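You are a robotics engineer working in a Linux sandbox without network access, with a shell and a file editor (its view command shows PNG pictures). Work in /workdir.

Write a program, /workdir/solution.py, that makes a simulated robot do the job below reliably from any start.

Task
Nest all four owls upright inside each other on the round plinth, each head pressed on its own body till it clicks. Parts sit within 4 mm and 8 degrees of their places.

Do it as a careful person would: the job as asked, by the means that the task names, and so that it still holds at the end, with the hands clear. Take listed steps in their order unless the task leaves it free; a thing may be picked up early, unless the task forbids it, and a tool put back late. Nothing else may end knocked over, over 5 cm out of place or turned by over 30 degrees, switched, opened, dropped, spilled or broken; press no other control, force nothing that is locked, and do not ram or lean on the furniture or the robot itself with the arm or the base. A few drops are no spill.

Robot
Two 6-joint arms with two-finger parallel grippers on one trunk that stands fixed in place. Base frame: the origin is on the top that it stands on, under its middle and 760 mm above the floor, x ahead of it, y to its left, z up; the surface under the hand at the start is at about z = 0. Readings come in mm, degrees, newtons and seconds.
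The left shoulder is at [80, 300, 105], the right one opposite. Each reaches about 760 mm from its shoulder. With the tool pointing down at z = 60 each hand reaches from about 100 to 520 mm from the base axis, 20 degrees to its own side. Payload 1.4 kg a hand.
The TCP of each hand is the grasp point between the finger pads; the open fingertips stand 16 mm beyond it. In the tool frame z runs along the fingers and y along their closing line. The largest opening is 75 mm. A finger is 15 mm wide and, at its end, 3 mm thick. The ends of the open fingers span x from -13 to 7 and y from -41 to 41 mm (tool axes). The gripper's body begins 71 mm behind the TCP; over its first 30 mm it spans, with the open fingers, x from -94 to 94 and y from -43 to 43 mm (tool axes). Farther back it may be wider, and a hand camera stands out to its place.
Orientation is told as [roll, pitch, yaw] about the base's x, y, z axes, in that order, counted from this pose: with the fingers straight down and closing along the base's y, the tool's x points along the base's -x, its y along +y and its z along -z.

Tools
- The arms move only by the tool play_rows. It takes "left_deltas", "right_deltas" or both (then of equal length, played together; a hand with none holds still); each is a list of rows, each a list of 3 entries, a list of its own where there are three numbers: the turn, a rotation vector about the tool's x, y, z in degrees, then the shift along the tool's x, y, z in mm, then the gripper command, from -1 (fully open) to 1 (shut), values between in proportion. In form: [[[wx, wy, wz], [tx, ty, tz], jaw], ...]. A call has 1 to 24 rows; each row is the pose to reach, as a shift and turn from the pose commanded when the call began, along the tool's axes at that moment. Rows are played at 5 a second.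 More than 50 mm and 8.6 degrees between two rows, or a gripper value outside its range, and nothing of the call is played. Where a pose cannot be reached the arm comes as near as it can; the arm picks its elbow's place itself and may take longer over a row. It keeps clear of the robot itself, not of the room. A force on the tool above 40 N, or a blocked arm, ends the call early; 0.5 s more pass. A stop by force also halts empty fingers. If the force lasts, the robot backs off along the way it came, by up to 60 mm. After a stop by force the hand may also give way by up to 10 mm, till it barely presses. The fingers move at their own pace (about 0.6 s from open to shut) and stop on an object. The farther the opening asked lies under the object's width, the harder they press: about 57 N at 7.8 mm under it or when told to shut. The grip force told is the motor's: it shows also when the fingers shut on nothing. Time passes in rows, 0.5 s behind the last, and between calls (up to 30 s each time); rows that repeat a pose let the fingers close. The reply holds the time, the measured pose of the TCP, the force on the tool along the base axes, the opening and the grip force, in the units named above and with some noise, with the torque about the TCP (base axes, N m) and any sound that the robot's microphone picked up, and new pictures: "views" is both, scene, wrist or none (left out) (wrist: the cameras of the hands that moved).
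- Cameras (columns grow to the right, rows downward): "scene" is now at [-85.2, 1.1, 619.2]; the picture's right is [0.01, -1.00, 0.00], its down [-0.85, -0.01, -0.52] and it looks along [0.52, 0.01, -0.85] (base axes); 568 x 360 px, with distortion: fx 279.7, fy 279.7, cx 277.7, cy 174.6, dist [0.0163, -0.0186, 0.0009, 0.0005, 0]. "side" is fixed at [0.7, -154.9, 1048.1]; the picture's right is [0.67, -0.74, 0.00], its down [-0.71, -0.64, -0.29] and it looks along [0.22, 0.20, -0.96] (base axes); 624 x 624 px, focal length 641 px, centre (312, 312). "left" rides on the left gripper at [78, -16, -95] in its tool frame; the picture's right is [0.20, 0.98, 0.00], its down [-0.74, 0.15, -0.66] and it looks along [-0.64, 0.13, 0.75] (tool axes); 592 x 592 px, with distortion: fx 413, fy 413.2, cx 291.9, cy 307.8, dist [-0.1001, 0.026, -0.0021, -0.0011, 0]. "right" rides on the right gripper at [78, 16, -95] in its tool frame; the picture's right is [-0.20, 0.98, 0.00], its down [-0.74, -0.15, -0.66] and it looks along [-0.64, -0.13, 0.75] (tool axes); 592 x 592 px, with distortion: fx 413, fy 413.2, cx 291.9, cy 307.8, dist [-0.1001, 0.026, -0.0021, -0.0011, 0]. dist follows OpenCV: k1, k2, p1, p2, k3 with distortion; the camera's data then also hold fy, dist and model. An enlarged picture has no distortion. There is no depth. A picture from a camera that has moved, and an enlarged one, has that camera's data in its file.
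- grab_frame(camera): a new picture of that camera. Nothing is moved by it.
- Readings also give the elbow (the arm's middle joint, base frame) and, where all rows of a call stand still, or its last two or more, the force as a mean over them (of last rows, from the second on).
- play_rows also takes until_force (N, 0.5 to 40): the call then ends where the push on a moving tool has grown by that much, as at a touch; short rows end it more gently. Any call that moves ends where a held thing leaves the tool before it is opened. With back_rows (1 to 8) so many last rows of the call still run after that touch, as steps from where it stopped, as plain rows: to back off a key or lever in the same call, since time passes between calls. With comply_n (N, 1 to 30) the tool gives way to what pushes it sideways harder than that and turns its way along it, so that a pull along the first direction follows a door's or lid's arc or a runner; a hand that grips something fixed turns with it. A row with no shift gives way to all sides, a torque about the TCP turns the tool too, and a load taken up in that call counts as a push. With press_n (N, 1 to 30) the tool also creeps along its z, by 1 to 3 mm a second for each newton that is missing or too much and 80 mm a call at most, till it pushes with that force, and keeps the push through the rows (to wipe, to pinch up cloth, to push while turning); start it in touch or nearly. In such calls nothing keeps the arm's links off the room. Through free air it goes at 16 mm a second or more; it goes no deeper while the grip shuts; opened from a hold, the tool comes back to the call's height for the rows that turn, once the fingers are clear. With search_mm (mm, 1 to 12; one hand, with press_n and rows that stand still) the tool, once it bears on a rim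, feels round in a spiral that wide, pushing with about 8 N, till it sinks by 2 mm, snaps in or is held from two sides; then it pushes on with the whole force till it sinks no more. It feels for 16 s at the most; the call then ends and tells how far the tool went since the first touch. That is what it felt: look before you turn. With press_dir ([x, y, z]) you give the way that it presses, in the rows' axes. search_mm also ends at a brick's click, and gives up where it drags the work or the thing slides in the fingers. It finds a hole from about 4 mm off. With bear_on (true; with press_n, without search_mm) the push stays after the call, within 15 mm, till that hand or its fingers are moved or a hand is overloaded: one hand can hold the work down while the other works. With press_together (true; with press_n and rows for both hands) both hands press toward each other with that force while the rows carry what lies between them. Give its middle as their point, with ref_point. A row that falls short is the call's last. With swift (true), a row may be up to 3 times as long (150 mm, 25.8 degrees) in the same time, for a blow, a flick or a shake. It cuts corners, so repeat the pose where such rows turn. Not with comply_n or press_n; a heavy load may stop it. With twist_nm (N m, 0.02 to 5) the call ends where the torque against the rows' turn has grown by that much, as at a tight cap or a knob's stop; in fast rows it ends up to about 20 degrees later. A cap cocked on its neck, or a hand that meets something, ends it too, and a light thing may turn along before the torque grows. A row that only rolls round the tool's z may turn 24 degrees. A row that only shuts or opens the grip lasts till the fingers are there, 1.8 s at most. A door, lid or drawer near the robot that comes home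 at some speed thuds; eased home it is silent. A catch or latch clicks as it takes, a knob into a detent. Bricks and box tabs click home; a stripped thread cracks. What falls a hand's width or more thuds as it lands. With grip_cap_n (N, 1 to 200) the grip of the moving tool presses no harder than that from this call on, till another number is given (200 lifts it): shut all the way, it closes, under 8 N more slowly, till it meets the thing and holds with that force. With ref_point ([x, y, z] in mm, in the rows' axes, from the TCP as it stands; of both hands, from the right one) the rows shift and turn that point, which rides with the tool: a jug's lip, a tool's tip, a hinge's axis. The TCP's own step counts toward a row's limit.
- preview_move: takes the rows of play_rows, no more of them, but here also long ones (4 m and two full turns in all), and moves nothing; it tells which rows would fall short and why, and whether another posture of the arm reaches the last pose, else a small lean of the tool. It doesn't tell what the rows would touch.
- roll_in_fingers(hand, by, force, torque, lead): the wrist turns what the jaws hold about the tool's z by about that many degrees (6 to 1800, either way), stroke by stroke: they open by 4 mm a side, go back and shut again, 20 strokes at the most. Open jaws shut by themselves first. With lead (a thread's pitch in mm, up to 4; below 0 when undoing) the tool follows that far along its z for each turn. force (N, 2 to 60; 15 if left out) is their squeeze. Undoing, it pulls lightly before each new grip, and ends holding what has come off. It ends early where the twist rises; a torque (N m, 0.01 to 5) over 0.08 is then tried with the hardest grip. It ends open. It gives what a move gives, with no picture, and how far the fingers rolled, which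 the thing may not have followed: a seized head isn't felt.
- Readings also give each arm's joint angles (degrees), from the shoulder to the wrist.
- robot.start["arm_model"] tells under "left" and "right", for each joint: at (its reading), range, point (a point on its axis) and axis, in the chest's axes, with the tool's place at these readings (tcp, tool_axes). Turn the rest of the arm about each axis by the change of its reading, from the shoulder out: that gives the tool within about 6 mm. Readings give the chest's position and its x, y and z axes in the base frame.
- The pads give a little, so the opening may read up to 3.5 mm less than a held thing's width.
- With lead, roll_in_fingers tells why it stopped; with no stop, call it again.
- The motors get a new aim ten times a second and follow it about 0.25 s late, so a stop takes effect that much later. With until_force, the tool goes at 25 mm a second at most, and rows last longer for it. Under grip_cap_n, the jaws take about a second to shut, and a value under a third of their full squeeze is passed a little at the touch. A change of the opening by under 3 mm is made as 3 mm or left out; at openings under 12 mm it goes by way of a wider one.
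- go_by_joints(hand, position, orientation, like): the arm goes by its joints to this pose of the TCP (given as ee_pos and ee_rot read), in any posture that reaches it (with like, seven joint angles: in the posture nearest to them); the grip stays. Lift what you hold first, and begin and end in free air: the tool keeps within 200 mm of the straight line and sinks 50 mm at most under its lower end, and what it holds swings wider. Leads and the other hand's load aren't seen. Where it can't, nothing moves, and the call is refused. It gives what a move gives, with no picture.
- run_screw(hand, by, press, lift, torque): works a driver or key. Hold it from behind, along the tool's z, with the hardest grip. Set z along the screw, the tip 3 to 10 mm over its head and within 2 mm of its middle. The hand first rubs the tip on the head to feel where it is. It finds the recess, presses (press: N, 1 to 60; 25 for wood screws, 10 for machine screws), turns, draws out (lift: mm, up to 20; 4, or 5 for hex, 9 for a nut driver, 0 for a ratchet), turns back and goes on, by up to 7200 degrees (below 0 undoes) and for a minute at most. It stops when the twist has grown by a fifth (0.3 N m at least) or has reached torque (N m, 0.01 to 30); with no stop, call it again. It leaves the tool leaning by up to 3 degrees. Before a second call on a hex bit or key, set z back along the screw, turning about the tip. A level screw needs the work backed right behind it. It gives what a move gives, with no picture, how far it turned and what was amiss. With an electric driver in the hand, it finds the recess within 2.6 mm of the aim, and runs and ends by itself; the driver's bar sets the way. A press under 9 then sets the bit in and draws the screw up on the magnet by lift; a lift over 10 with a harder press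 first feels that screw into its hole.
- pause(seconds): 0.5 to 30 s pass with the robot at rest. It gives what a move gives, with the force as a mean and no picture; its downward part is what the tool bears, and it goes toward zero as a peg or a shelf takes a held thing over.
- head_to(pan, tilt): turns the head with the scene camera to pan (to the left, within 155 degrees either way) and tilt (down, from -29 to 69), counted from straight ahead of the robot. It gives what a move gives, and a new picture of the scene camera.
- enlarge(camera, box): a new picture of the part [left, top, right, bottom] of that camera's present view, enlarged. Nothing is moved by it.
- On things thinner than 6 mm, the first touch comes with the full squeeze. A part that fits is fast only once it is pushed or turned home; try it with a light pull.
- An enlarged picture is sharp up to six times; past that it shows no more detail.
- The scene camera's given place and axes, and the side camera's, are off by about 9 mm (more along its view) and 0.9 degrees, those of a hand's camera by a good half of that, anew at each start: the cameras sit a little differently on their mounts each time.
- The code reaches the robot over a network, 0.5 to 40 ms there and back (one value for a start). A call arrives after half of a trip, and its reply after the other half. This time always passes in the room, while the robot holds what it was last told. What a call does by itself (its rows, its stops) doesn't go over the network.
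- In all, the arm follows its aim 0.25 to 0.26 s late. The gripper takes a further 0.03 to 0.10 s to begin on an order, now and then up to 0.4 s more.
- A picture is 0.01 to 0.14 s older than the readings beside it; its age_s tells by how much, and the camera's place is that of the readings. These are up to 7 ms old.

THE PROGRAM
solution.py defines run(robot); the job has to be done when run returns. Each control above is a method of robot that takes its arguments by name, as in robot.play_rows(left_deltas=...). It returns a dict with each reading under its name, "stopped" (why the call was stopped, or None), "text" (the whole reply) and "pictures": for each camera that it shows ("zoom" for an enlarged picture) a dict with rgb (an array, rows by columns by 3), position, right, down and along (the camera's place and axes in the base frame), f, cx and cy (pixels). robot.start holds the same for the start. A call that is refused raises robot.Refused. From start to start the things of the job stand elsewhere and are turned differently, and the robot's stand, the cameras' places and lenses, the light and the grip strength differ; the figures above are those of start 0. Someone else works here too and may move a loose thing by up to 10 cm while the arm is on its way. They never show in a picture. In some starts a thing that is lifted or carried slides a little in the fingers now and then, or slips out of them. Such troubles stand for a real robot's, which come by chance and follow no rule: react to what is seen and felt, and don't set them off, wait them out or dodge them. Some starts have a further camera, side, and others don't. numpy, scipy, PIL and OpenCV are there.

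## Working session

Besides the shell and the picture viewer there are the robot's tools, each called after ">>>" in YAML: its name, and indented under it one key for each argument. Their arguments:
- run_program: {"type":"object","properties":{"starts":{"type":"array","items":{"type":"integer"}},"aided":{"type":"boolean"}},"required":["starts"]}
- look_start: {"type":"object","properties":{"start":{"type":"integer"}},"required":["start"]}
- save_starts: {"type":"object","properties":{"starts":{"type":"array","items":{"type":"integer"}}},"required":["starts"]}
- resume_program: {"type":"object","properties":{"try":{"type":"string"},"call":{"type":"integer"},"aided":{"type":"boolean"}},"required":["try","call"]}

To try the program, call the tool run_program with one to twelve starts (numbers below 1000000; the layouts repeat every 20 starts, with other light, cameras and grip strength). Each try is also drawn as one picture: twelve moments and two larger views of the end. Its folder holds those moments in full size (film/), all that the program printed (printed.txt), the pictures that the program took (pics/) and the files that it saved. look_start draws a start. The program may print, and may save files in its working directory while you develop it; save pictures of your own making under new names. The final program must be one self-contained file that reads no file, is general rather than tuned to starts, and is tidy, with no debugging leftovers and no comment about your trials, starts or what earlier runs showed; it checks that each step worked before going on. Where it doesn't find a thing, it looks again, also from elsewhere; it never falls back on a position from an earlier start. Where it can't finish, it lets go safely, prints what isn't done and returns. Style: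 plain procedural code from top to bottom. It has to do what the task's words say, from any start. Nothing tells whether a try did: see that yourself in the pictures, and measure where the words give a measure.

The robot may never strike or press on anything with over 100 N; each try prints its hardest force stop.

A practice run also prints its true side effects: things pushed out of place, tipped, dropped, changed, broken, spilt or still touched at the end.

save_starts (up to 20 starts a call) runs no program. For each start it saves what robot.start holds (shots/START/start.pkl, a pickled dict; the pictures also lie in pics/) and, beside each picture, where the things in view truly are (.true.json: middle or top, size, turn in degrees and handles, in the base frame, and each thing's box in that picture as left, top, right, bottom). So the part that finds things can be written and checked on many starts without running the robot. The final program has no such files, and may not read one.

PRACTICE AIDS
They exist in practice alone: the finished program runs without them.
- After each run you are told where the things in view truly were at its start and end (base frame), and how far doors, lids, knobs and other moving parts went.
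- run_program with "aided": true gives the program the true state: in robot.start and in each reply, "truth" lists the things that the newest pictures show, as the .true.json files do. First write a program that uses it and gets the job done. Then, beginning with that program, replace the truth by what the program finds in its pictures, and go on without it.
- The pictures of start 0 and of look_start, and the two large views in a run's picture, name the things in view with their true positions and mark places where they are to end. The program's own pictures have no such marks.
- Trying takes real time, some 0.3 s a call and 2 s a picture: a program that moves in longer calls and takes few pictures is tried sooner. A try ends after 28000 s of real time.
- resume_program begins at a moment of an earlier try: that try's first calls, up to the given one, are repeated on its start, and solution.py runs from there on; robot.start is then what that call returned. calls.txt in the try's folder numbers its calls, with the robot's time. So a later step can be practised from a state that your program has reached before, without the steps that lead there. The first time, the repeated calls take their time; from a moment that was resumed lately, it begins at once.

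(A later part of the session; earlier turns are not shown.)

```bash
sed -n 521,1000p /workdir/solution.py
```

```text
def mirror_of(hand):
    """The left arm is the mirror image of the right one."""
    return np.array([1.0, -SIDE[hand], 1.0])


def heading_of(radians):
    return np.stack([np.cos(radians), np.sin(radians), 0 * radians], -1)


def joint_angles(hand, position, axes):
    """The six joint angles for a pose of the tool, or for many; NaN where the arm is too short."""
    x, z = axes[..., 0] * mirror_of(hand), axes[..., 2] * mirror_of(hand)
    wrist = position * mirror_of(hand) - 44.0 * x - 166.3 * z - ARM_BASE
    q1 = np.arctan2(wrist[..., 1], wrist[..., 0])
    out, normal = heading_of(q1), heading_of(q1 + np.pi / 2)
    link = unit(square_to(z, normal))
    far, high = dot(wrist - 74.0 * link, out) - 20.0, dot(wrist - 74.0 * link, UP)
    cosine = (far ** 2 + high ** 2 - UPPER_ARM ** 2 - FOREARM ** 2) / (2 * UPPER_ARM * FOREARM)
    bend = np.arccos(np.where(np.abs(cosine) <= 1, cosine, np.nan))
    q2 = np.arctan2(far, high) - np.arctan2(FOREARM * np.sin(bend), UPPER_ARM + FOREARM * np.cos(bend))
    q3 = bend + FOREARM_BEND
    q4 = np.pi - np.arctan2(dot(link, out), -link[..., 2]) - q2 - q3
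    q5 = np.pi / 2 - np.arcsin(np.clip(dot(z, normal), -1, 1))
    back = np.cross(normal, link)
    return np.degrees(np.stack([q1, q2, q3, q4, q5, np.arctan2(dot(x, np.cross(z, back)), dot(x, back))], -1))


def tool_pose(hand, angles):
    q1, q2, q3, q4, q5, q6 = np.radians(angles)
    link = turn([0, 0, q1]) @ turn([0, q2 + q3 + q4 - np.pi, 0])
    axes = link @ turn([np.pi / 2 - q5, 0, 0]) @ turn([0, 0, -q6]) @ POINTING_DOWN
    fore = q2 + q3 - FOREARM_BEND
    wrist = turn([0, 0, q1]) @ [20 + UPPER_ARM * np.sin(q2) + FOREARM * np.sin(fore), 0,
                                UPPER_ARM * np.cos(q2) + FOREARM * np.cos(fore)]
    position = ARM_BASE + wrist - 74.0 * link[:, 2] + axes @ [44.0, 0, 166.3]
    return position * mirror_of(hand), axes * np.outer(mirror_of(hand), mirror_of(hand))


def leeway(angles):
    """Degrees left to the nearest joint limit."""
    return np.nan_to_num(np.minimum(angles - LOWEST, HIGHEST - angles).min(-1), nan=-999)


def reach_for(hand, position, axes):
    angles = joint_angles(hand, position, axes)
    if leeway(angles) < 0:
        raise Trouble('a pose is out of reach')
    return angles


def jacobian(hand, angles, point):
    """How a point that rides with the tool moves, in mm for a degree of each joint."""
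    def place(at):
        position, axes = tool_pose(hand, at)
        return position + axes @ point
    return np.array([place(angles + step) - place(angles - step) for step in np.eye(6) * 0.5]).T


def pose(cell, hand):
    axes = Rotation.from_euler('xyz', cell.read[hand + '_ee_rot'], degrees=True).as_matrix() @ POINTING_DOWN
    return np.array(cell.read[hand + '_ee_pos'], float), axes


def joints(cell, hand):
    """The joint angles as read, refined by the tool's pose, which is told more finely."""
    told = np.delete(np.array(cell.read[hand + '_joint angles'], float), 2)
    fine = joint_angles(hand, *pose(cell, hand))
    return fine if np.abs(fine - told).max() < 1 else told


def opening(cell, hand):
    return cell.read[hand + '_opening']


def blocked(cell, hand):
    return length(cell.read[hand + '_wrist_force']) > 11


def rows_for(cell, hand, path):
    position, axes = tool_pose(hand, cell.aim[hand])
    jaw = float(np.clip(1 - cell.width[hand] / 37.5, -1, 1))
    return [[np.degrees(turn_of(axes.T @ turned)).tolist(), (axes.T @ (place - position)).tolist(), jaw]
            for place, turned in (tool_pose(hand, angles) for angles in path)]


def play(cell, hand, path, **options):
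    """Play joint angles as rows. cell.aim keeps the angles last commanded."""
    for first in range(0, len(path), 24):
        piece = path[first:first + 24]
        cell.read = cell.robot.play_rows(**{hand + '_deltas': rows_for(cell, hand, piece)}, **options)
        cell.aim[hand] = piece[-1]
        cell.clicked |= any(sound in str(cell.read.get('heard')) for sound in ('snap', 'click'))
        if cell.read['stopped'] or 'out of reach' in cell.read['text']:
            cell.aim[hand] = joints(cell, hand)
            raise Trouble('the %s arm stopped: %s' % (hand, cell.read['stopped'] or 'out of reach'))


def can_pass(cell, hand, path):
    """Whether the arm can pass through these angles without meeting the robot."""
    some = path[::-1][::len(path) // 24 + 1][::-1]
    reply = cell.robot.preview_move(**{hand + '_deltas': rows_for(cell, hand, some)})
    return 'every row is in reach' in reply['text'].lower()


def row_count(start, end, pace):
    turned = np.degrees(np.linalg.norm(turn_of(start[1].T @ end[1])))
    return int(max(1, np.ceil(np.linalg.norm(end[0] - start[0]) / pace), np.ceil(turned / 8)))


def joint_path(hand, first, last, pace=40):
    count = row_count(tool_pose(hand, first), tool_pose(hand, last), pace)
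    while True:
        path = [first + (last - first) * k / count for k in range(count + 1)]
        poses = [tool_pose(hand, angles) for angles in path]
        if all(row_count(a, b, pace) == 1 for a, b in zip(poses, poses[1:])):
            return path[1:]
        count += 1


def go_joints(cell, hand, angles, pace=40):
    play(cell, hand, joint_path(hand, cell.aim[hand], angles, pace))


def go_straight(cell, hand, position, axes, pace=20):
    start = tool_pose(hand, cell.aim[hand])
    count, spin = row_count(start, (position, axes), pace), turn_of(start[1].T @ axes)
    play(cell, hand, [reach_for(hand, start[0] + (position - start[0]) * k / count, start[1] @ turn(spin * k / count))
                      for k in range(1, count + 1)])


def set_fingers(cell, hand, width, **options):
    cell.width[hand] = width
    play(cell, hand, [cell.aim[hand]], **options)


def ease(cell, hand):
    """Stop pushing: aim at where the arm is."""
    now = joints(cell, hand)
    go_joints(cell, hand, now + np.clip(cell.aim[hand] - now, -STICKS, STICKS) / 2)


def settle(cell, hand, position, axes, within):
    """Go to a pose, then lead each joint by what its friction holds back."""
    go_straight(cell, hand, position, axes)
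    goal = cell.aim[hand]
    for _ in range(3):
        miss = goal - joints(cell, hand)
        if length(position - pose(cell, hand)[0]) < within or np.abs(miss).max() > 4 or blocked(cell, hand):
            break
        go_joints(cell, hand, np.clip(cell.aim[hand] + miss, goal - 1.5, goal + 1.5))


def steer(cell, hand, point, target, within, tries=10):
    """Bring a point of the tool onto a target with the shoulder and two wrist joints; the others stay stuck."""
    used = [1, 3, 4]
    lead, before = np.array([0.55, 0.33, 0.28]), None
    for _ in range(tries):
        position, axes = pose(cell, hand)
        miss, now = target - position - axes @ point, joints(cell, hand)
        levers = jacobian(hand, now, point)[:, used]
        if np.linalg.norm(miss[:2]) < within and abs(miss[2]) < 1.8:
            break
        if abs(miss[2]) < 1.8:
            wanted = np.append(0, np.linalg.solve(levers[:2, 1:], miss[:2]))
        else:
            wanted = np.linalg.solve(levers, miss)
        way = np.sign(wanted) * (np.abs(wanted) * np.linalg.norm(levers, axis=0) > 0.7 * within)
        if not way.any() or np.abs(wanted).max() > 15:
            break
        if before is not None:
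            stuck = (way != 0) & (way == before[0]) & (np.abs(wanted) > 0.6 * np.abs(before[1]))
            lead = np.where(stuck, np.minimum(lead + 0.12, 1.2), np.where(way * before[0] < 0, 0.8 * lead, lead))
        aim = now + 0.4 * np.clip(cell.aim[hand] - now, -0.7, 0.7)
        aim[used] = np.where(way != 0, now[used] + wanted + way * lead, aim[used])
        go_joints(cell, hand, aim, pace=8)
        before = way, wanted
        if blocked(cell, hand):
            ease(cell, hand)
            break
    position, axes = pose(cell, hand)
    return target - position - axes @ point


def lower_by_shoulder(cell, hand, point, depth):
    """Lower a point of the tool by one joint alone, so that the friction of the others cannot throw it aside."""
    now = joints(cell, hand)
    now[1] += depth / -jacobian(hand, now, point)[2, 1] + np.sign(depth) * STICKS[1]
    go_joints(cell, hand, now, pace=6)


# ---------------------------------------------------------------- looking

BARE, FLAT, NEAR_CLUTTER, CLUTTER = range(4)
RESTING_TILTS = {'body': [(0, 100), (168, 180)], 'baby': [(0, 8), (82, 100)], 'head': [(0, 18), (78, 180)],
                 'owl': [(0, 30)]}


def begin(robot):
    """The state of the job, with each hand's camera measured against its fingers."""
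    cell = SimpleNamespace(robot=robot, read=robot.start, aim={}, width={}, cameras={}, head_error=np.zeros(3),
                           plinth=None, nest_lost=True, obstacles=[], in_nest=[], play={}, parked=set(),
                           ground=None, holding=None, clicked=False, tried=[], askew=False, reseats=0,
                           faults=(Trouble, robot.Refused, ValueError, cv2.error))
    for hand in SIDE:
        cell.aim[hand], cell.width[hand] = joints(cell, hand), 75
        cell.cameras[hand] = mounted_camera(cell, hand, robot.start['pictures'][hand])
    return cell


def mounted_camera(cell, hand, picture):
    position, axes = pose(cell, hand)
    camera = make_view(picture, table_colour(picture))
    shift, camera.match = camera_shift(camera, position, axes, opening(cell, hand))
    camera.position, camera.axes = axes.T @ (camera.position - position) + shift, camera.axes @ axes
    return camera


def look(cell, name, points=None, margin=0):
    """A camera's whole view, or an enlarged one of what lies within margin mm of the points."""
    camera = SimpleNamespace(**vars(cell.cameras[name]))
    if name in SIDE:
        position, axes = pose(cell, name)
        camera.position, camera.axes = position + axes @ camera.position, camera.axes @ axes.T
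    if points is None:
        picture = cell.robot.grab_frame(camera=name)['pictures'][name]
    else:
        pixels = project(camera, np.array(points))
        wide = margin * np.array([[scale_at(camera, point)] for point in points])
        size = np.array(camera.free.shape[::-1])
        low = np.clip((pixels - wide).min(0), 0, size - 50)
        high = np.clip((pixels + wide).max(0), low + 50, size)
        picture = cell.robot.enlarge(camera=name, box=[int(edge) for edge in (*low, *high)])['pictures']['zoom']
    view = make_view(picture, camera.table)
    view.position, view.axes = camera.position, camera.axes
    return view


def correct_head(cell, shift):
    """A hand's camera shows a thing off by shift from the head's: all that the head has shown is off so."""
    cell.head_error = cell.head_error + shift * [1, 1, 0]
    cell.cameras['scene'].position = cell.cameras['scene'].position + shift * [1, 1, 0]
    for thing in cell.obstacles + [cell.plinth]:
        thing.centre = thing.centre + shift


def at_level(view, sight, level):
    return view.position + sight * (level - view.position[2]) / min(sight[2], -0.05)


def patches(view, colour):
    """Points at about a part's height behind the patches of a colour that have about a part's size."""
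    mask = cv2.morphologyEx(np.uint8(paint_share(view.image, colour) > 0.5), cv2.MORPH_CLOSE, np.ones((5, 5)))
    _, _, boxes, middles = cv2.connectedComponentsWithStats(mask & view.free)
    found = []
    for box, middle in sorted(zip(boxes[1:], middles[1:]), key=lambda patch: -patch[0][4]):
        point = at_level(view, ray(view, middle), 25)
        scale = scale_at(view, point)
        if (box[4] > 70 * scale ** 2 and box[2:4].max() < 150 * scale and -20 < point[0] < 560 and abs(point[1]) < 600
                and all(np.linalg.norm(point - other) > 22 for other in found)):
            found.append(point)
    return found


def mouths(view, part):
    """Rough poses of the part where something like its mouth faces the camera."""
    rims = np.stack(np.meshgrid(np.arange(0, 540, 3.0), np.arange(-570, 571, 3.0), [part.height]), -1)[:, :, 0]
    scores, found = mouth_scores(view, rims, part.radius), []
    while scores.max() > 0.25 and len(found) < 4:
        rim = rims.reshape(-1, 3)[np.argmax(scores)]
        scores[length(rims - rim) < 25] = 0
        found.append(fit(view, facing(view, part, rim)))
    return [thing for thing in found if thing.match > 0.5]


def on_paper(view, thing):
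    """Whether the thing is only a picture on the leaflet."""
    steps = np.column_stack([np.cos(ROUND), np.sin(ROUND)]) * scale_at(view, thing.centre)
    ring = project(view, thing.centre) + steps[None] * (thing.part.radius + np.array([14, 30]))[:, None, None]
    around = sample(view.image, ring)
    return np.mean((around[..., 2] < -0.08) & (around[..., 0] > -0.22), axis=1).max() > 0.6


def merit(thing):
    """How well a loose thing fits its picture, less how unlikely it is to rest at its tilt."""
    tilt = angle(thing.axis, UP)
    off = min(max(least - tilt, tilt - most, 0) for least, most in RESTING_TILTS[thing.part.kind])
    return thing.match - min(0.015 * off, 0.2) - 0.06 * (tilt > 120)


def likeliest(view, thing):
    """An outline tells neither one end from the other nor whether a thing leans to the camera or away: try all."""
    sight = unit(thing.centre - view.position)
    mirrored = thing.axis - 2 * dot(thing.axis, sight) * sight
    return max([thing] + [fit(view, posed(thing.part, thing.centre, axis), (5, 3, 3, 2, 2, 1.2, 1.2, 1))
                          for axis in (mirrored, -mirrored, -thing.axis)], key=merit)


def recognise(view, part, point, slack):
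    """The part, whichever way it lies, near a point."""
    seen = locate(view, posed(part, point, UP), slack, 0 if part is PLINTH else 30)
    if part is PLINTH:
        return seen
    if seen.match < 0.75 or angle(seen.axis, UP) > 9:
        seen = max(seen, locate(view, posed(part, point, UP), slack, 180), locate(view, posed(part, point, -UP), slack),
                   key=merit)
    return likeliest(view, seen)


def on_table(view, thing):
    """The thing moved along the line of sight till it lies on the table, which tells distance better than size."""
    level = thing.centre[2] - surface_of(thing)[:, 2].min() + (0 if thing.part is PLINTH else 4)
    return posed(thing.part, at_level(view, unit(thing.centre - view.position), level), thing.axis, thing.match)


def nest_solids(cell):
    return [nested(part, cell.plinth) for part in cell.in_nest]


def off_nest(cell, point):
    return not cell.in_nest or np.linalg.norm((point - cell.plinth.centre)[:2]) > 45


def identify(cell, view, part, point):
    """The part, if something of its shape and size lies on the table at this point."""
    seen = recognise(view, part, point, 25)
    placed = on_table(view, seen)
    far = np.linalg.norm(seen.centre - view.position) / np.linalg.norm(placed.centre - view.position)
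    if seen.match < 0.45 or abs(far - 1) > 0.15 or on_paper(view, placed) or not off_nest(cell, placed.centre):
        return None
    return placed


def clear_of_nest(cell, view):
    return behind(view, *(surface_of(thing) for thing in nest_solids(cell)))


def pick_out(cell, part, name, places, least):
    """Which of the places holds the part, with at least this merit. A body must not look more like its owl's head."""
    rival = next((other for other in ORDER if other.colour == part.colour and other.kind == 'head' != part.kind), None)
    found = []
    for point in places:
        view = clear_of_nest(cell, look(cell, name, [point], 58))
        thing = identify(cell, view, part, point)
        if thing:
            lead = merit(thing) - (merit(recognise(view, rival, point, 25)) if rival else 0)
            if lead > 0.15 and merit(thing) > 0.75:
                return thing
            found.append((lead, thing))
    needed = 0.1 if len(found) < 2 else -0.1
    return max([(needed, None)] + [pair for pair in found if merit(pair[1]) > least], key=lambda pair: pair[0])[1]


def find_plinth(cell, view, point):
    """The plinth, with whatever stands on it, if it is what lies at this point."""
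    if not cell.in_nest:
        return identify(cell, view, PLINTH, point)
    body = search(view, posed(LARGE_BODY, at_level(view, unit(point - view.position), 37), UP), 30)
    body.centre = at_level(view, unit(body.centre - view.position), 37)
    seen = fit(behind(view, surface_of(body)), nested(PLINTH, posed(LARGE_BODY, body.centre, UP)), freedom=2)
    return seen if min(body.match, seen.match) > 0.4 and not on_paper(view, seen) else None


def map_ground(cell, things):
    """What the head's picture shows at each pixel: bare table, something flat like a board, or clutter and its edge."""
    view = cell.cameras['scene']
    image = cv2.medianBlur(view.image, 5)
    wooden = np.abs(image[..., 1:]).max(-1) < 0.13
    ground = np.where(wooden, np.where(image[..., 0] < np.median(image[..., 0][wooden]) - 0.22, FLAT, BARE), CLUTTER)
    robot = [np.array([[x, y, 0.0] for x in (-40, 125) for y in (-700, 700)])]
    robot += [ARM_BASE * mirror_of(hand) + 20 * UP + 55 * HEADINGS for hand in SIDE]
    known = behind(view, *robot, *(surface_of(thing) for thing in things)).free == 0
    ground = np.uint8(np.where(known, np.minimum(ground, FLAT), ground))
    near = cv2.dilate(cv2.erode(ground, np.ones((9, 9))), np.ones((29, 29))) == CLUTTER
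    return np.maximum(cv2.dilate(ground, np.ones((5, 5))), NEAR_CLUTTER * near)


def ground_behind(cell, points):
    pixels = np.clip(project(cell.cameras['scene'], points), 0, np.array(cell.ground.shape[::-1]) - 1).astype(int)
    return cell.ground[pixels[..., 1], pixels[..., 0]]


def loose_things(cell, view):
    """Rough poses of all that looks like a part that is not yet nested, each with the point where it shows."""
    loose, found = [part for part in ORDER if part not in cell.in_nest], []
    for colour in dict.fromkeys(part.colour for part in loose):
        for point in (point for point in patches(view, colour) if off_nest(cell, point)):
            rough = best_of(locate(view, posed(part, point, UP), 22) for part in loose if part.colour == colour)
            found.append((on_table(view, rough), point))
    for part in (part for part in loose if part.rim is not None):
        things = (on_table(view, rough) for rough in mouths(view, part))
        found += [(thing, thing.centre) for thing in things if off_nest(cell, thing.centre)]
    return found


def survey(cell, part, name, least):
    """Look over the table with a camera. Notes the plinth and what is in the way, and returns the part."""
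    areas = [[[x, middle + y, 20.0] for x in (60, 500) for y in (-190, 190)] for middle in (-330, 0, 330)]
    tiles = [look(cell, name)] if name in SIDE else [look(cell, name, area, 20) for area in areas]
    if cell.nest_lost:
        plinths = [find_plinth(cell, tile, point) for tile in tiles for point in patches(tile, 'brown')[:4]]
        if any(plinths):
            centre = best_of(filter(None, plinths)).centre
            cell.plinth, cell.nest_lost = posed(PLINTH, [*centre[:2], PLINTH.height / 2], UP), False
    if cell.plinth is None:
        if name == 'scene':
            cell.ground = map_ground(cell, [])
        return None
    cell.plinth.centre[2] = PLINTH.height / 2
    found = [pair for tile in tiles for pair in loose_things(cell, clear_of_nest(cell, tile))]
    obstacles, places = [rough for rough, _ in found if rough.match > 0.3], []
    for rough, point in sorted(found, key=lambda pair: length(pair[1] - cell.plinth.centre)):
        if rough.part.colour == part.colour and all(length(point - other) > 15 for other in places):
            places.append(point)
    thing = pick_out(cell, part, name, places[:8], least)
    if thing:
        cell.obstacles = [other for other in obstacles + cell.obstacles * (name in SIDE)
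                          if length((other.centre - thing.centre)[:2]) > part.radius + 0.7 * other.part.radius]
    if name == 'scene':
        cell.ground = map_ground(cell, obstacles + nest_solids(cell) + [cell.plinth] + [thing] * bool(thing))
    return thing


# ---------------------------------------------------------------- choosing grips

PINCH = np.array([1.0, 0.0, 12.0])          # where the fingers hold a part, in the tool's axes
FINGERTIP = np.array([5.0, 0.0, 16.0])      # where the shut fingers press
PALM = np.array([[x, y, -60] for x in np.linspace(-104, 15, 8) for y in np.linspace(-48, 48, 7)]
                + [[x, y, -63] for x in (-70, -44, -15, 15) for y in (-76, 76)]
                + [[x, y, z] for x, z in ((-100, -100), (30, -125), (66, -100), (89, -84), (106, -106), (88, -130))
                   for y in np.linspace(-40, 40, 5)])
LEANS = [sign * lean for lean in (4, 12, 18, 26, 34, 44, 52, 57, 64, 76, 90, 104, 116, 123, 130, 138, 150, 162, 174)
         for sign in (1, -1)]
HEADINGS = heading_of(ROUND[::4])


def outward(hand, point):
    return unit((point - ARM_BASE * mirror_of(hand)) * [1, 1, 0])


def held_as(part, lean, level):
    """The part in the tool's axes, pinched at a level; held upright, the tool leans forward by lean."""
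    axis = -np.array([np.sin(np.radians(lean)), 0, np.cos(np.radians(lean))])
    return posed(part, PINCH - [0, 0, 3 * (60 < abs(lean) < 120)] - axis * (level - part.height / 2), axis)


def nests_from(part, lean):
    return 0 < lean <= part.steepest


def hold_for(part, lean):
    """A hold for nesting is high up on the part, any other in the middle of its straight wall."""
    middle = part.grip - 4 if part.kind == 'head' else part.height / 2 + (2 if part.kind == 'body' else 1)
    return held_as(part, lean, part.grip if nests_from(part, lean) else middle)


def pinch_of(held):
    return held.centre + held.axis * dot(PINCH - held.centre, held.axis)


def tool_for(thing, held, closing):
    """The poses of the tool that have the held part where the thing is, with the fingers closing along closing."""
    def frame(axis, hint):
        first, second = np.broadcast_arrays(axis, unit(square_to(hint, axis)))
        return np.stack([first, second, np.cross(first, second)], -1)
    axes = frame(thing.axis, closing) @ frame(held.axis, np.array([0, 1.0, 0])).T
    position = thing.centre - axes @ held.centre
    return position, np.broadcast_to(axes, position.shape + (3,))


def at_foot(part, foot, axis):
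    return posed(part, foot + axis * part.height / 2, axis)


def finger_points(width):
    return np.array([[x, side * (width / 2 + out), z] for side in (-1, 1)
                     for z, back, thick in ((16, -5, 3), (2, -17, 5), (-12, -29, 7), (-30, -42, 12), (-50, -45, 20))
                     for x in np.linspace(back, 7, 3) for out in (0, thick)])
```

```bash
sed -n 1001,1420p /workdir/solution.py
```

```text
def open_width(part):
    return min(75, 2 * part.radius + 22)


def raised(hand, angles, height):
    """The angles with the shoulder alone turned back till the tool is higher by height."""
    angles = angles.copy()
    for _ in range(4):
        angles[1] += height / 4 / min(jacobian(hand, angles, PINCH)[2, 1], -2)
    return angles


def above(hand, tool, height):
    """Angles for the tool lifted along its fingers' faces, or as near to that as the arm can come."""
    way = unit(square_to(UP, tool[1][:, 1]))
    for straight in np.linspace(height, 0, 5):
        lifted = tool[0] + way * min(straight, 45) + UP * max(straight - 45, 0), tool[1]
        angles = joint_angles(hand, *lifted)
        if leeway(angles) > 3 and own_room(hand, lifted) > 12 or straight == 0 and leeway(angles) > 0:
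            return raised(hand, angles, height - straight)
    raise Trouble('a pose is out of reach')


def top_of(cell):
    """The height of what stands on the plinth."""
    return max(part.seat + part.height for part in [PLINTH] + cell.in_nest)


def hover(cell, hand, tool):
    """Angles from which the hand's camera sees all of a thing that the tool is to take.

    A tool that leans far forward has to stand back for that, or else more upright.
    """
    height, lean = max(85, top_of(cell) + 10), max(-tool[1][2, 0], 0)
    back = min(height * lean, 70) * unit(square_to(tool[1][:, 0], UP))
    upright = turn_of(swing(tool[1][:, 2], -UP)) * (lean > 0.5)
    options = [(tool[0] + far * back, turn(share * upright) @ tool[1]) for far, share in ((1, 0), (0.5, 0.3), (0, 0.6))]
    return above(hand, next((option for option in options if strain(hand, option) < 8), tool), height)


def own_room(hand, tool):
    """Roughly how far a hand and its camera stay from their own upper arm, the trunk and the parked other arm."""
    angles = np.radians(joint_angles(hand, *tool))[..., None, :]
    out, shares = heading_of(angles[..., 0]), np.linspace(0, 1, 12)[:, None]
    rising = out * np.sin(angles[..., 1:2]) + UP * np.cos(angles[..., 1:2])
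    upper_arm = ARM_BASE + 20 * out + shares * UPPER_ARM * rising
    rest = np.vstack([ARM_BASE - shares * 100 * UP, shares * 300 * UP, [70, 300, 20] + shares * 100 * UP,
                      [77, 310, 105] + shares * [-97, -56, 239]])
    rooms = []
    for middle, radius in (([75, 17, -118], 69), ([-30, 0, -70], 98)):
        point = ((tool[0] + tool[1] @ (middle * mirror_of(hand))) * mirror_of(hand))[..., None, :]
        rooms += [length(robot - point).min(-1) - radius for robot in (upper_arm, rest)]
    return np.nan_to_num(np.min(rooms, axis=0), nan=-999)


def distance_to(points, thing):
    along = (points - thing.centre) @ thing.axis
    aside = length(square_to(points - thing.centre, thing.axis)) - thing.part.radius
    beyond = np.abs(along) - thing.part.height / 2
    return (np.hypot(np.maximum(aside, 0), np.maximum(beyond, 0)) + np.minimum(np.maximum(aside, beyond), 0)).min(-1)


def shortfall(room, least, ample, pace):
    """A cost that begins where room gets less than ample, and is infinite under the least."""
    return np.where(room < least, np.inf, (np.maximum(ample - room, 0) / pace) ** 2)


def strain(hand, tool):
    """How near postures are to the joints' limits and to the robot itself."""
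    return shortfall(leeway(joint_angles(hand, *tool)), 3, 18, 5) + shortfall(own_room(hand, tool), -8, 28, 10)


def wrist_points(hand, position, axes):
    """Points under the wrist's motor, which stands out ahead of the arm."""
    angles = np.radians(joint_angles(hand, position, axes))[:, None]
    out, pitch = heading_of(angles[..., 0]) * mirror_of(hand), angles[..., 1:4].sum(-1, keepdims=True) - np.pi
    ahead, aside = np.array([[far, wide] for far in (0, 50, 100) for wide in (-35, 35)]).T[..., None]
    middle = (position + axes @ [-44, 0, -166] - 35 * UP)[:, None]
    return middle + ahead * (out * np.cos(pitch) - UP * np.sin(pitch)) + aside * np.cross(UP, out)


def effort(cell, hand, tools, width, obstacles, floor):
    """How awkward poses are: strained, twisted, or close to other things. Infinite for those that can't be had."""
    cost = strain(hand, tools)
    can = cost < np.inf
    position, axes = tools[0][can], tools[1][can]
    angles = joint_angles(hand, position, axes)
    fingers, palm = (position[:, None] + shape @ axes.transpose(0, 2, 1) for shape in (finger_points(width), PALM))
    room = np.full(len(position), 99.0)
    for thing in obstacles:
        near = length(position - thing.centre) < 210
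        room[near] = np.min([room[near], distance_to(fingers[near], thing), distance_to(palm[near], thing) - 4], axis=0)
    over_ground = (palm[..., 2] - 8 * (ground_behind(cell, palm * [1, 1, 0]) != BARE)).min(-1)
    points = np.concatenate([fingers, palm, wrist_points(hand, position, axes)], 1)
    kinds = np.minimum(ground_behind(cell, points), ground_behind(cell, points * [1, 1, 0]))
    in_clutter = np.select([kinds == CLUTTER, kinds == NEAR_CLUTTER], [1, 0.4])
    cost[can] += ((angles[:, 5] / 50) ** 2 + ((angles[:, 4] - 90) / 25) ** 2 + shortfall(room, -2, 14, 4)
                  + shortfall(over_ground, 2, 12, 4) + shortfall(fingers[..., 2].min(-1), floor, floor, 1)
                  + np.minimum(0.7 * dot(in_clutter, np.clip((130 - points[..., 2]) / 80, 0, 1)), 25))
    return cost


def taking_effort(cell, hand, thing, held, closing, floor):
    obstacles = cell.obstacles + [cell.plinth] + nest_solids(cell)
    return effort(cell, hand, tool_for(thing, held, closing), open_width(held.part), obstacles, floor)


def grip_effort(cell, hand, thing, held, closings):
    """The effort to take the thing as it lies, the more so in a way that has failed before."""
    cost = taking_effort(cell, hand, thing, held, closings, min(surface_of(thing)[:, 2].min(), 8) + 1)
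    axes = tool_for(thing, held, closings)[1]
    for other, failed in cell.tried:
        cost += (other == hand) * (1 + 5 * (np.sum(axes * failed, (1, 2)) > 1 + 2 * np.cos(np.radians(18))))
    return cost - SIDE[hand] * thing.centre[1] / 300


def release_level(held):
    """How high the foot is when the part is let go: on its seat, or as deep as the fingers can follow it."""
    part = held.part
    if part in OUTERMOST:
        return part.seat + 0.5
    fingers = ((finger_points(2 * part.radius) - point_of(held, 0)) @ held.axis).min()
    return max(part.seat + (3 if part.kind == 'head' else 0), LARGE_BODY.seat + LARGE_BODY.height + 2.5 - fingers)


def nesting_pose(cell, held, closing):
    return tool_for(at_foot(held.part, point_of(cell.plinth, release_level(held)), UP), held, closing)


def nesting_effort(cell, hand, held):
    """The effort to put the held part into the nest, for each of the headings that the fingers may close along."""
    position, axes = nesting_pose(cell, held, HEADINGS)
    backed = position + 25 * unit(square_to(axes[..., 0], UP)), axes
    return (effort(cell, hand, (position, axes), 2 * held.part.radius + 8, cell.obstacles, 1)
            + np.minimum(strain(hand, backed), 20) / 2)


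def free_places(cell, thing):
    """A few bare spots of the table between the thing and the plinth, with the drawback of each."""
    spots = np.array([[x, y, 0.0] for x in range(140, 421, 20) for y in range(-400, 401, 20)])
    spots = spots[np.all([length((spots - ARM_BASE * mirror_of(hand))[:, :2]) > 180 for hand in SIDE], axis=0)]
    around = ground_behind(cell, spots[:, None, None] + np.array([8, 25, 45, 90, 140])[:, None, None] * HEADINGS)
    others = cell.obstacles + [cell.plinth]
    room = np.min([length((spots - other.centre)[:, :2]) - other.part.radius for other in others], axis=0)
    dark = np.mean(around[:, :3] != BARE, (1, 2))
    way = length(spots - thing.centre) + length(spots - cell.plinth.centre)
    drawbacks = (4 * dark + 40 * dark * (1 - dark) + 20 * np.mean(around == CLUTTER, (1, 2))
                 + shortfall(room, 45, 85, 14) + way / 120)
    chosen = []
    for k in np.argsort(drawbacks):
        if len(chosen) < 8 and all(length(spots[k] - spots[other]) > 55 for other in chosen):
            chosen.append(k)
    return spots[chosen], drawbacks[chosen] - drawbacks.min()


def stopovers(cell, hand, part, lean, places):
    """A hold at each place, with the part upright (0), upside down (1) or lying (2), at each heading.

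    Returns the efforts to take it up so and to put it down so, and the tool's poses for the latter.
    Where the hand can't lean far enough the part comes down tilted, and settles by itself.
    """
    held, found = hold_for(part, lean), []
    level = dot(pinch_of(held) - point_of(held, 0), held.axis)
    for axis, closing, height, pinch, square in (
            (UP, HEADINGS, part.height / 2, level, 0),
            (-UP, HEADINGS, part.height / 2, part.height - level, 180 * np.sign(lean)),
            (HEADINGS, np.sign(lean) * np.cross(UP, HEADINGS), part.radius, part.radius, 90 * np.sign(lean))):
        rest = posed(part, places[:, None] + height * UP, axis)
        possible = square + np.clip(lean - square, -28.5 - 0.45 * pinch, 43.5 + 0.36 * pinch)
        tilted = abs(lean - possible)
        put = held_as(part, possible, level)
        taking = putting = np.full((len(places), len(HEADINGS)), np.inf)
        if tilted < (27 if square == 0 and part.kind != 'baby' else 14):
            taking = putting = taking_effort(cell, hand, rest, put, closing, -1)
            if tilted > 0:
                taking = taking_effort(cell, hand, rest, held, closing, 0)
        found.append((taking, putting + (tilted / 8) ** 2 + (16 if square else 8), *tool_for(rest, put, closing)))
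    return [np.stack(column) for column in zip(*found)]


def holds_of(cell, thing, direct):
    """Each hold, with the effort to take the thing so and the effort of each way to go on from there to the nest.

    The first ways lead straight into the nest, the others over one or more stopovers.
    """
    part, holds = thing.part, []
    for hand in SIDE:
        for lean in (lean for lean in LEANS if nests_from(part, lean) or not direct):
            held = hold_for(part, lean)
            end_on = 4 * (part.kind != 'body' and -70 < lean < -20)
            taking = grip_effort(cell, hand, thing, held, spokes_of(thing.axis)[::4]) + end_on
            onward = nesting_effort(cell, hand, held) + (((lean - 18) / 16) ** 2 if nests_from(part, lean) else np.inf)
            holds.append(SimpleNamespace(hand=hand, lean=lean, held=held, end_on=end_on, taking=taking, onward=onward,
                                         ends=nesting_pose(cell, held, HEADINGS)))
    if direct:
        return holds
    places, drawbacks = free_places(cell, thing)
    taking, putting, positions, axes = (np.stack(column) for column in
                                        zip(*(stopovers(cell, hold.hand, part, hold.lean, places) for hold in holds)))
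    to_nest = np.array([hold.onward.min() for hold in holds])
    for _ in range(3):
        from_rest = (taking + (to_nest + [hold.end_on for hold in holds])[:, None, None, None]).min(0)
        from_rest[:2] = from_rest[:2].min(-1, keepdims=True)
        ways = (putting + from_rest + drawbacks[:, None]).reshape(len(holds), -1)
        to_nest = np.minimum(to_nest, ways.min(1))
    for k, hold in enumerate(holds):
        hold.onward = np.append(hold.onward, ways[k])
        hold.ends = (np.vstack([hold.ends[0], positions[k].reshape(-1, 3)]),
                     np.vstack([hold.ends[1], axes[k].reshape(-1, 3, 3)]))
    return holds


def can_come_down(cell, hand, tool, margin):
    """Whether the arm can come down to a pose, and to within margin of it on all sides."""
    beside = joint_angles(hand, tool[0] + margin * np.vstack([HEADINGS[::6], -0.5 * UP]), tool[1])
    return (leeway(beside).min() > 1
            and can_pass(cell, hand, [np.array([beside[0, 0], 0, 80, 75, 90, beside[0, 5]]), hover(cell, hand, tool),
                                      above(hand, tool, 40), *beside]))


def first_possible(cell, thing, holds, limit, margin):
    """The least awkward grip under a limit that the arm can truly take and put down."""
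    known = set()
    for _ in range(60):
        hold = min(holds, key=lambda hold: hold.taking.min() + hold.onward.min())
        way, end = np.argmin(hold.taking), np.argmin(hold.onward)
        if not hold.taking[way] + hold.onward[end] < limit:
            break
        closing, putting = spokes_of(thing.axis)[4 * way], (hold.ends[0][end], hold.ends[1][end])
        tool = tool_for(thing, hold.held, closing)
        if (id(hold), way) not in known and not can_come_down(cell, hold.hand, tool, margin):
            hold.taking[way] = np.inf
            continue
        known.add((id(hold), way))
        if can_come_down(cell, hold.hand, putting, margin):
            return SimpleNamespace(hand=hold.hand, held=hold.held, closing=closing, effort=hold.taking[way],
                                   margin=margin, stopover=putting if end >= len(HEADINGS) else None)
        hold.onward[end] = np.inf
    return None


def choose_grip(cell, thing):
    """A grip that goes straight into the nest if that is easy or the thing holds others, else the best of any kind."""
    filled = thing.part in cell.in_nest + [LARGE_OWL]
    for direct, limit, margin in ((True, 12, 7), (False, np.inf, 7), (False, np.inf, 2)):
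        grip = first_possible(cell, thing, holds_of(cell, thing, direct or filled), limit, margin)
        if grip:
            return grip
    raise Trouble('no grip reaches the ' + thing.part.name)


# ---------------------------------------------------------------- taking and putting down

GRIP_FORCE, PRESS_FORCE = 30, 32
PARKED = np.array([-30.0, -25, 80, 70, 90, 0])


def route(hand, first, last, pace):
    """A path by the joints, with no part of the hand sagging on the way below where it starts or ends."""
    def lowest(at):
        position, axes = tool_pose(hand, at)
        return position[2] + np.array([(PALM @ axes[2]).min(), FINGERTIP @ axes[2]])

    least = np.minimum(np.minimum(lowest(first), lowest(last)), 140)
    direct = joint_path(hand, first, last, pace - 3)
    stages = [first] + [raised(hand, at, max(0, *(least - lowest(at)))) for at in direct]
    return [at for a, b in zip(stages, stages[1:]) for at in joint_path(hand, a, b, pace)]


def travel(cell, hand, angles, pace=40):
    """Go there directly or, where the hand would meet the robot, with the arm unfolded on the way."""
    first, last = (np.array([at[0], 0, 80, 75, 90, at[5]]) for at in (cell.aim[hand], angles))
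    for stops in ([], [last], [first], [first, last]):
        stops = [cell.aim[hand], *stops, angles]
        path = [at for a, b in zip(stops, stops[1:]) for at in route(hand, a, b, pace)]
        if can_pass(cell, hand, path):
            play(cell, hand, path)
            if length(pose(cell, hand)[0] - tool_pose(hand, angles)[0]) > 16:
                raise Trouble('something is in the way of the %s hand' % hand)
            return
    raise Trouble('the %s hand has no way there' % hand)


def lift(cell, hand, height):
    """Take the hand up to a height, by the first way that is free."""
    now, (position, axes) = cell.aim[hand], tool_pose(hand, cell.aim[hand])
    rise = height - position[2]
    goals = [joint_angles(hand, position + rise * (UP + share * outward(hand, position)), axes) for share in (0, 0.5)]
    for goal in goals + [raised(hand, now, rise)]:
        if rise > 5 and leeway(goal) > 1 and can_pass(cell, hand, joint_path(hand, now, goal)):
            return go_joints(cell, hand, goal, pace=25)


def park(cell, hand):
    """Take the hand up and back to where it hides nothing. This also renews what the arm was last told."""
    if hand in cell.parked:
        return
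    lift(cell, hand, 110)
    if cell.aim[hand][0] < 15:
        lift(cell, hand, 270)
    travel(cell, hand, PARKED)
    position, axes = tool_pose(hand, PARKED)
    orientation = Rotation.from_matrix(axes @ POINTING_DOWN).as_euler('xyz', degrees=True)
    cell.read = cell.robot.go_by_joints(hand=hand, position=position.tolist(), orientation=orientation.tolist(),
                                        like=np.insert(PARKED, 2, 0).tolist())
    cell.parked.add(hand)


def use(cell, hand):
    for other in SIDE:
        if other != hand:
            park(cell, other)
    cell.parked.discard(hand)


def find_again(cell, hand, thing):
    """The thing as the hand's camera sees it, wherever in its view it has got to."""
    view = look(cell, hand, [thing.centre], 0.6 * thing.part.height + 45)
    seen = likeliest(view, search(view, thing, 35, 30))
    if in_sight(view, project(view, surface_of(seen))).mean() < 0.9:      # part of an outline tells no tilt
        kept = fit(view, posed(thing.part, seen.centre, thing.axis), (8, 5, 5, 3, 3, 2, 2, 1.2, 1), freedom=3)
        seen = kept if kept.match > seen.match - 0.25 else seen
    if merit(seen) < 0.7:
        seen = max(seen, recognise(view, thing.part, thing.centre, 35), key=merit)
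    if seen.match < 0.6:
        view = clear_of_nest(cell, look(cell, hand))
        others = [recognise(view, thing.part, point, 30) for point in patches(view, thing.part.colour)]
        seen = max([seen] + others, key=merit)
    shift = length(seen.centre - thing.centre)
    as_expected = shift < 25 and angle(seen.axis, thing.axis) < 15      # then half of it may be hidden
    if seen.match < (0.35 if as_expected else 0.5) or shift > 140:
        raise Trouble('the %s is not where it was' % thing.part.name)
    return seen


def follow(cell, hand, thing):
    """The thing once more, from close by. A dome that is seen end on doesn't tell its tilt."""
    view = look(cell, hand, [thing.centre], 0.6 * thing.part.height + 18)
    end_on = thing.part.kind != 'body' and angle(thing.axis, view.position - thing.centre) < 25
    seen = fit(view, thing, freedom=3 if end_on else 5)
    if seen.match < (0.45 if end_on else 0.7):
        seen = best_of([seen, locate(view, thing, 15, 30)])
    if seen.match < 0.35:
        raise Trouble('the %s is not where it was' % thing.part.name)
    return seen


def holds(cell, hand, part):
    """Whether the fingers, told to shut, stand at the part's width."""
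    return abs(opening(cell, hand) - 2 * part.radius + 1.5) < 5


def approach(cell, thing):
    """Bring the open hand over the thing. Returns the grip and the thing as that hand sees it."""
    grip = choose_grip(cell, thing)
    for _ in range(6):
        hand = grip.hand
        use(cell, hand)
        cell.width[hand] = open_width(thing.part)
        tool = tool_for(thing, grip.held, grip.closing)
        cell.tried.append((hand, tool[1]))
        travel(cell, hand, hover(cell, hand, tool))
        seen = find_again(cell, hand, thing)
        cell.tried.pop()
        shift, tilt = seen.centre - thing.centre, angle(seen.axis, thing.axis)
        if length(shift) < 42:
            correct_head(cell, shift)
        thing = seen
        if (tilt > 20 or grip_effort(cell, hand, thing, grip.held, grip.closing[None])[0] > grip.effort + 8
                or not can_come_down(cell, hand, tool_for(thing, grip.held, grip.closing), grip.margin / 2)):
            grip = choose_grip(cell, thing)
        elif length(shift) < 25:
            return grip, thing
    raise Trouble('the %s keeps showing elsewhere' % thing.part.name)


def take(cell, thing):
    """Pick the thing up. Returns the grip, with the part as it truly sits in the fingers."""
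    grip, thing = approach(cell, thing)
    hand, part, pinch = grip.hand, thing.part, pinch_of(grip.held)
    tool = tool_for(thing, grip.held, grip.closing)
    cell.tried.append((hand, tool[1]))
    travel(cell, hand, above(hand, tool, 42), pace=20)
    seen = follow(cell, hand, thing)
    if length(seen.centre - thing.centre) > 18:
        raise Trouble('the %s has moved' % part.name)
    tool = tool_for(seen, grip.held, grip.closing)
    for height in (30, 7):
        settle(cell, hand, *tool_pose(hand, above(hand, tool, height)), within=3)
    thing = follow(cell, hand, seen)
    target = thing.centre + thing.axis * dot(pinch - grip.held.centre, grip.held.axis)
    if length(target - tool[0] - tool[1] @ pinch) > 12:
        raise Trouble('the %s has moved' % part.name)
    miss = steer(cell, hand, pinch, target, 0.8)
    if length(miss) > 4:
        raise Trouble('the fingers do not get round the ' + part.name)
    held = relative(thing, *pose(cell, hand))
    cell.holding = SimpleNamespace(hand=hand, part=part, taken_at=joints(cell, hand))
    set_fingers(cell, hand, 0, grip_cap_n=GRIP_FORCE)
    if not holds(cell, hand, part):
        raise Trouble('the fingers did not close on the ' + part.name)
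    tool = pose(cell, hand)
    play(cell, hand, [angles for low, high in ((0, 20), (20, 45), (45, carrying_level(cell)))
                      for angles in joint_path(hand, above(hand, tool, low), above(hand, tool, high), 20)])
    grip.held = relative(follow(cell, hand, moved(held, *pose(cell, hand))), *pose(cell, hand))
    if not holds(cell, hand, part) or abs(grip.held.centre[1]) > 9:
        raise Trouble('the %s did not come along' % part.name)
    return grip


def carrying_level(cell):
    """How high a part has to be to pass over the nest and the other parts."""
    return max(top_of(cell) + 28, 88)


def let_down(cell, hand, angles, flatten=False):
    """Put the held part on the table, which is thought to bear it at these angles, and let go.

    To flatten is to press it down in a loose grip first: a head that is let go at a slant rolls onto its crown.
```

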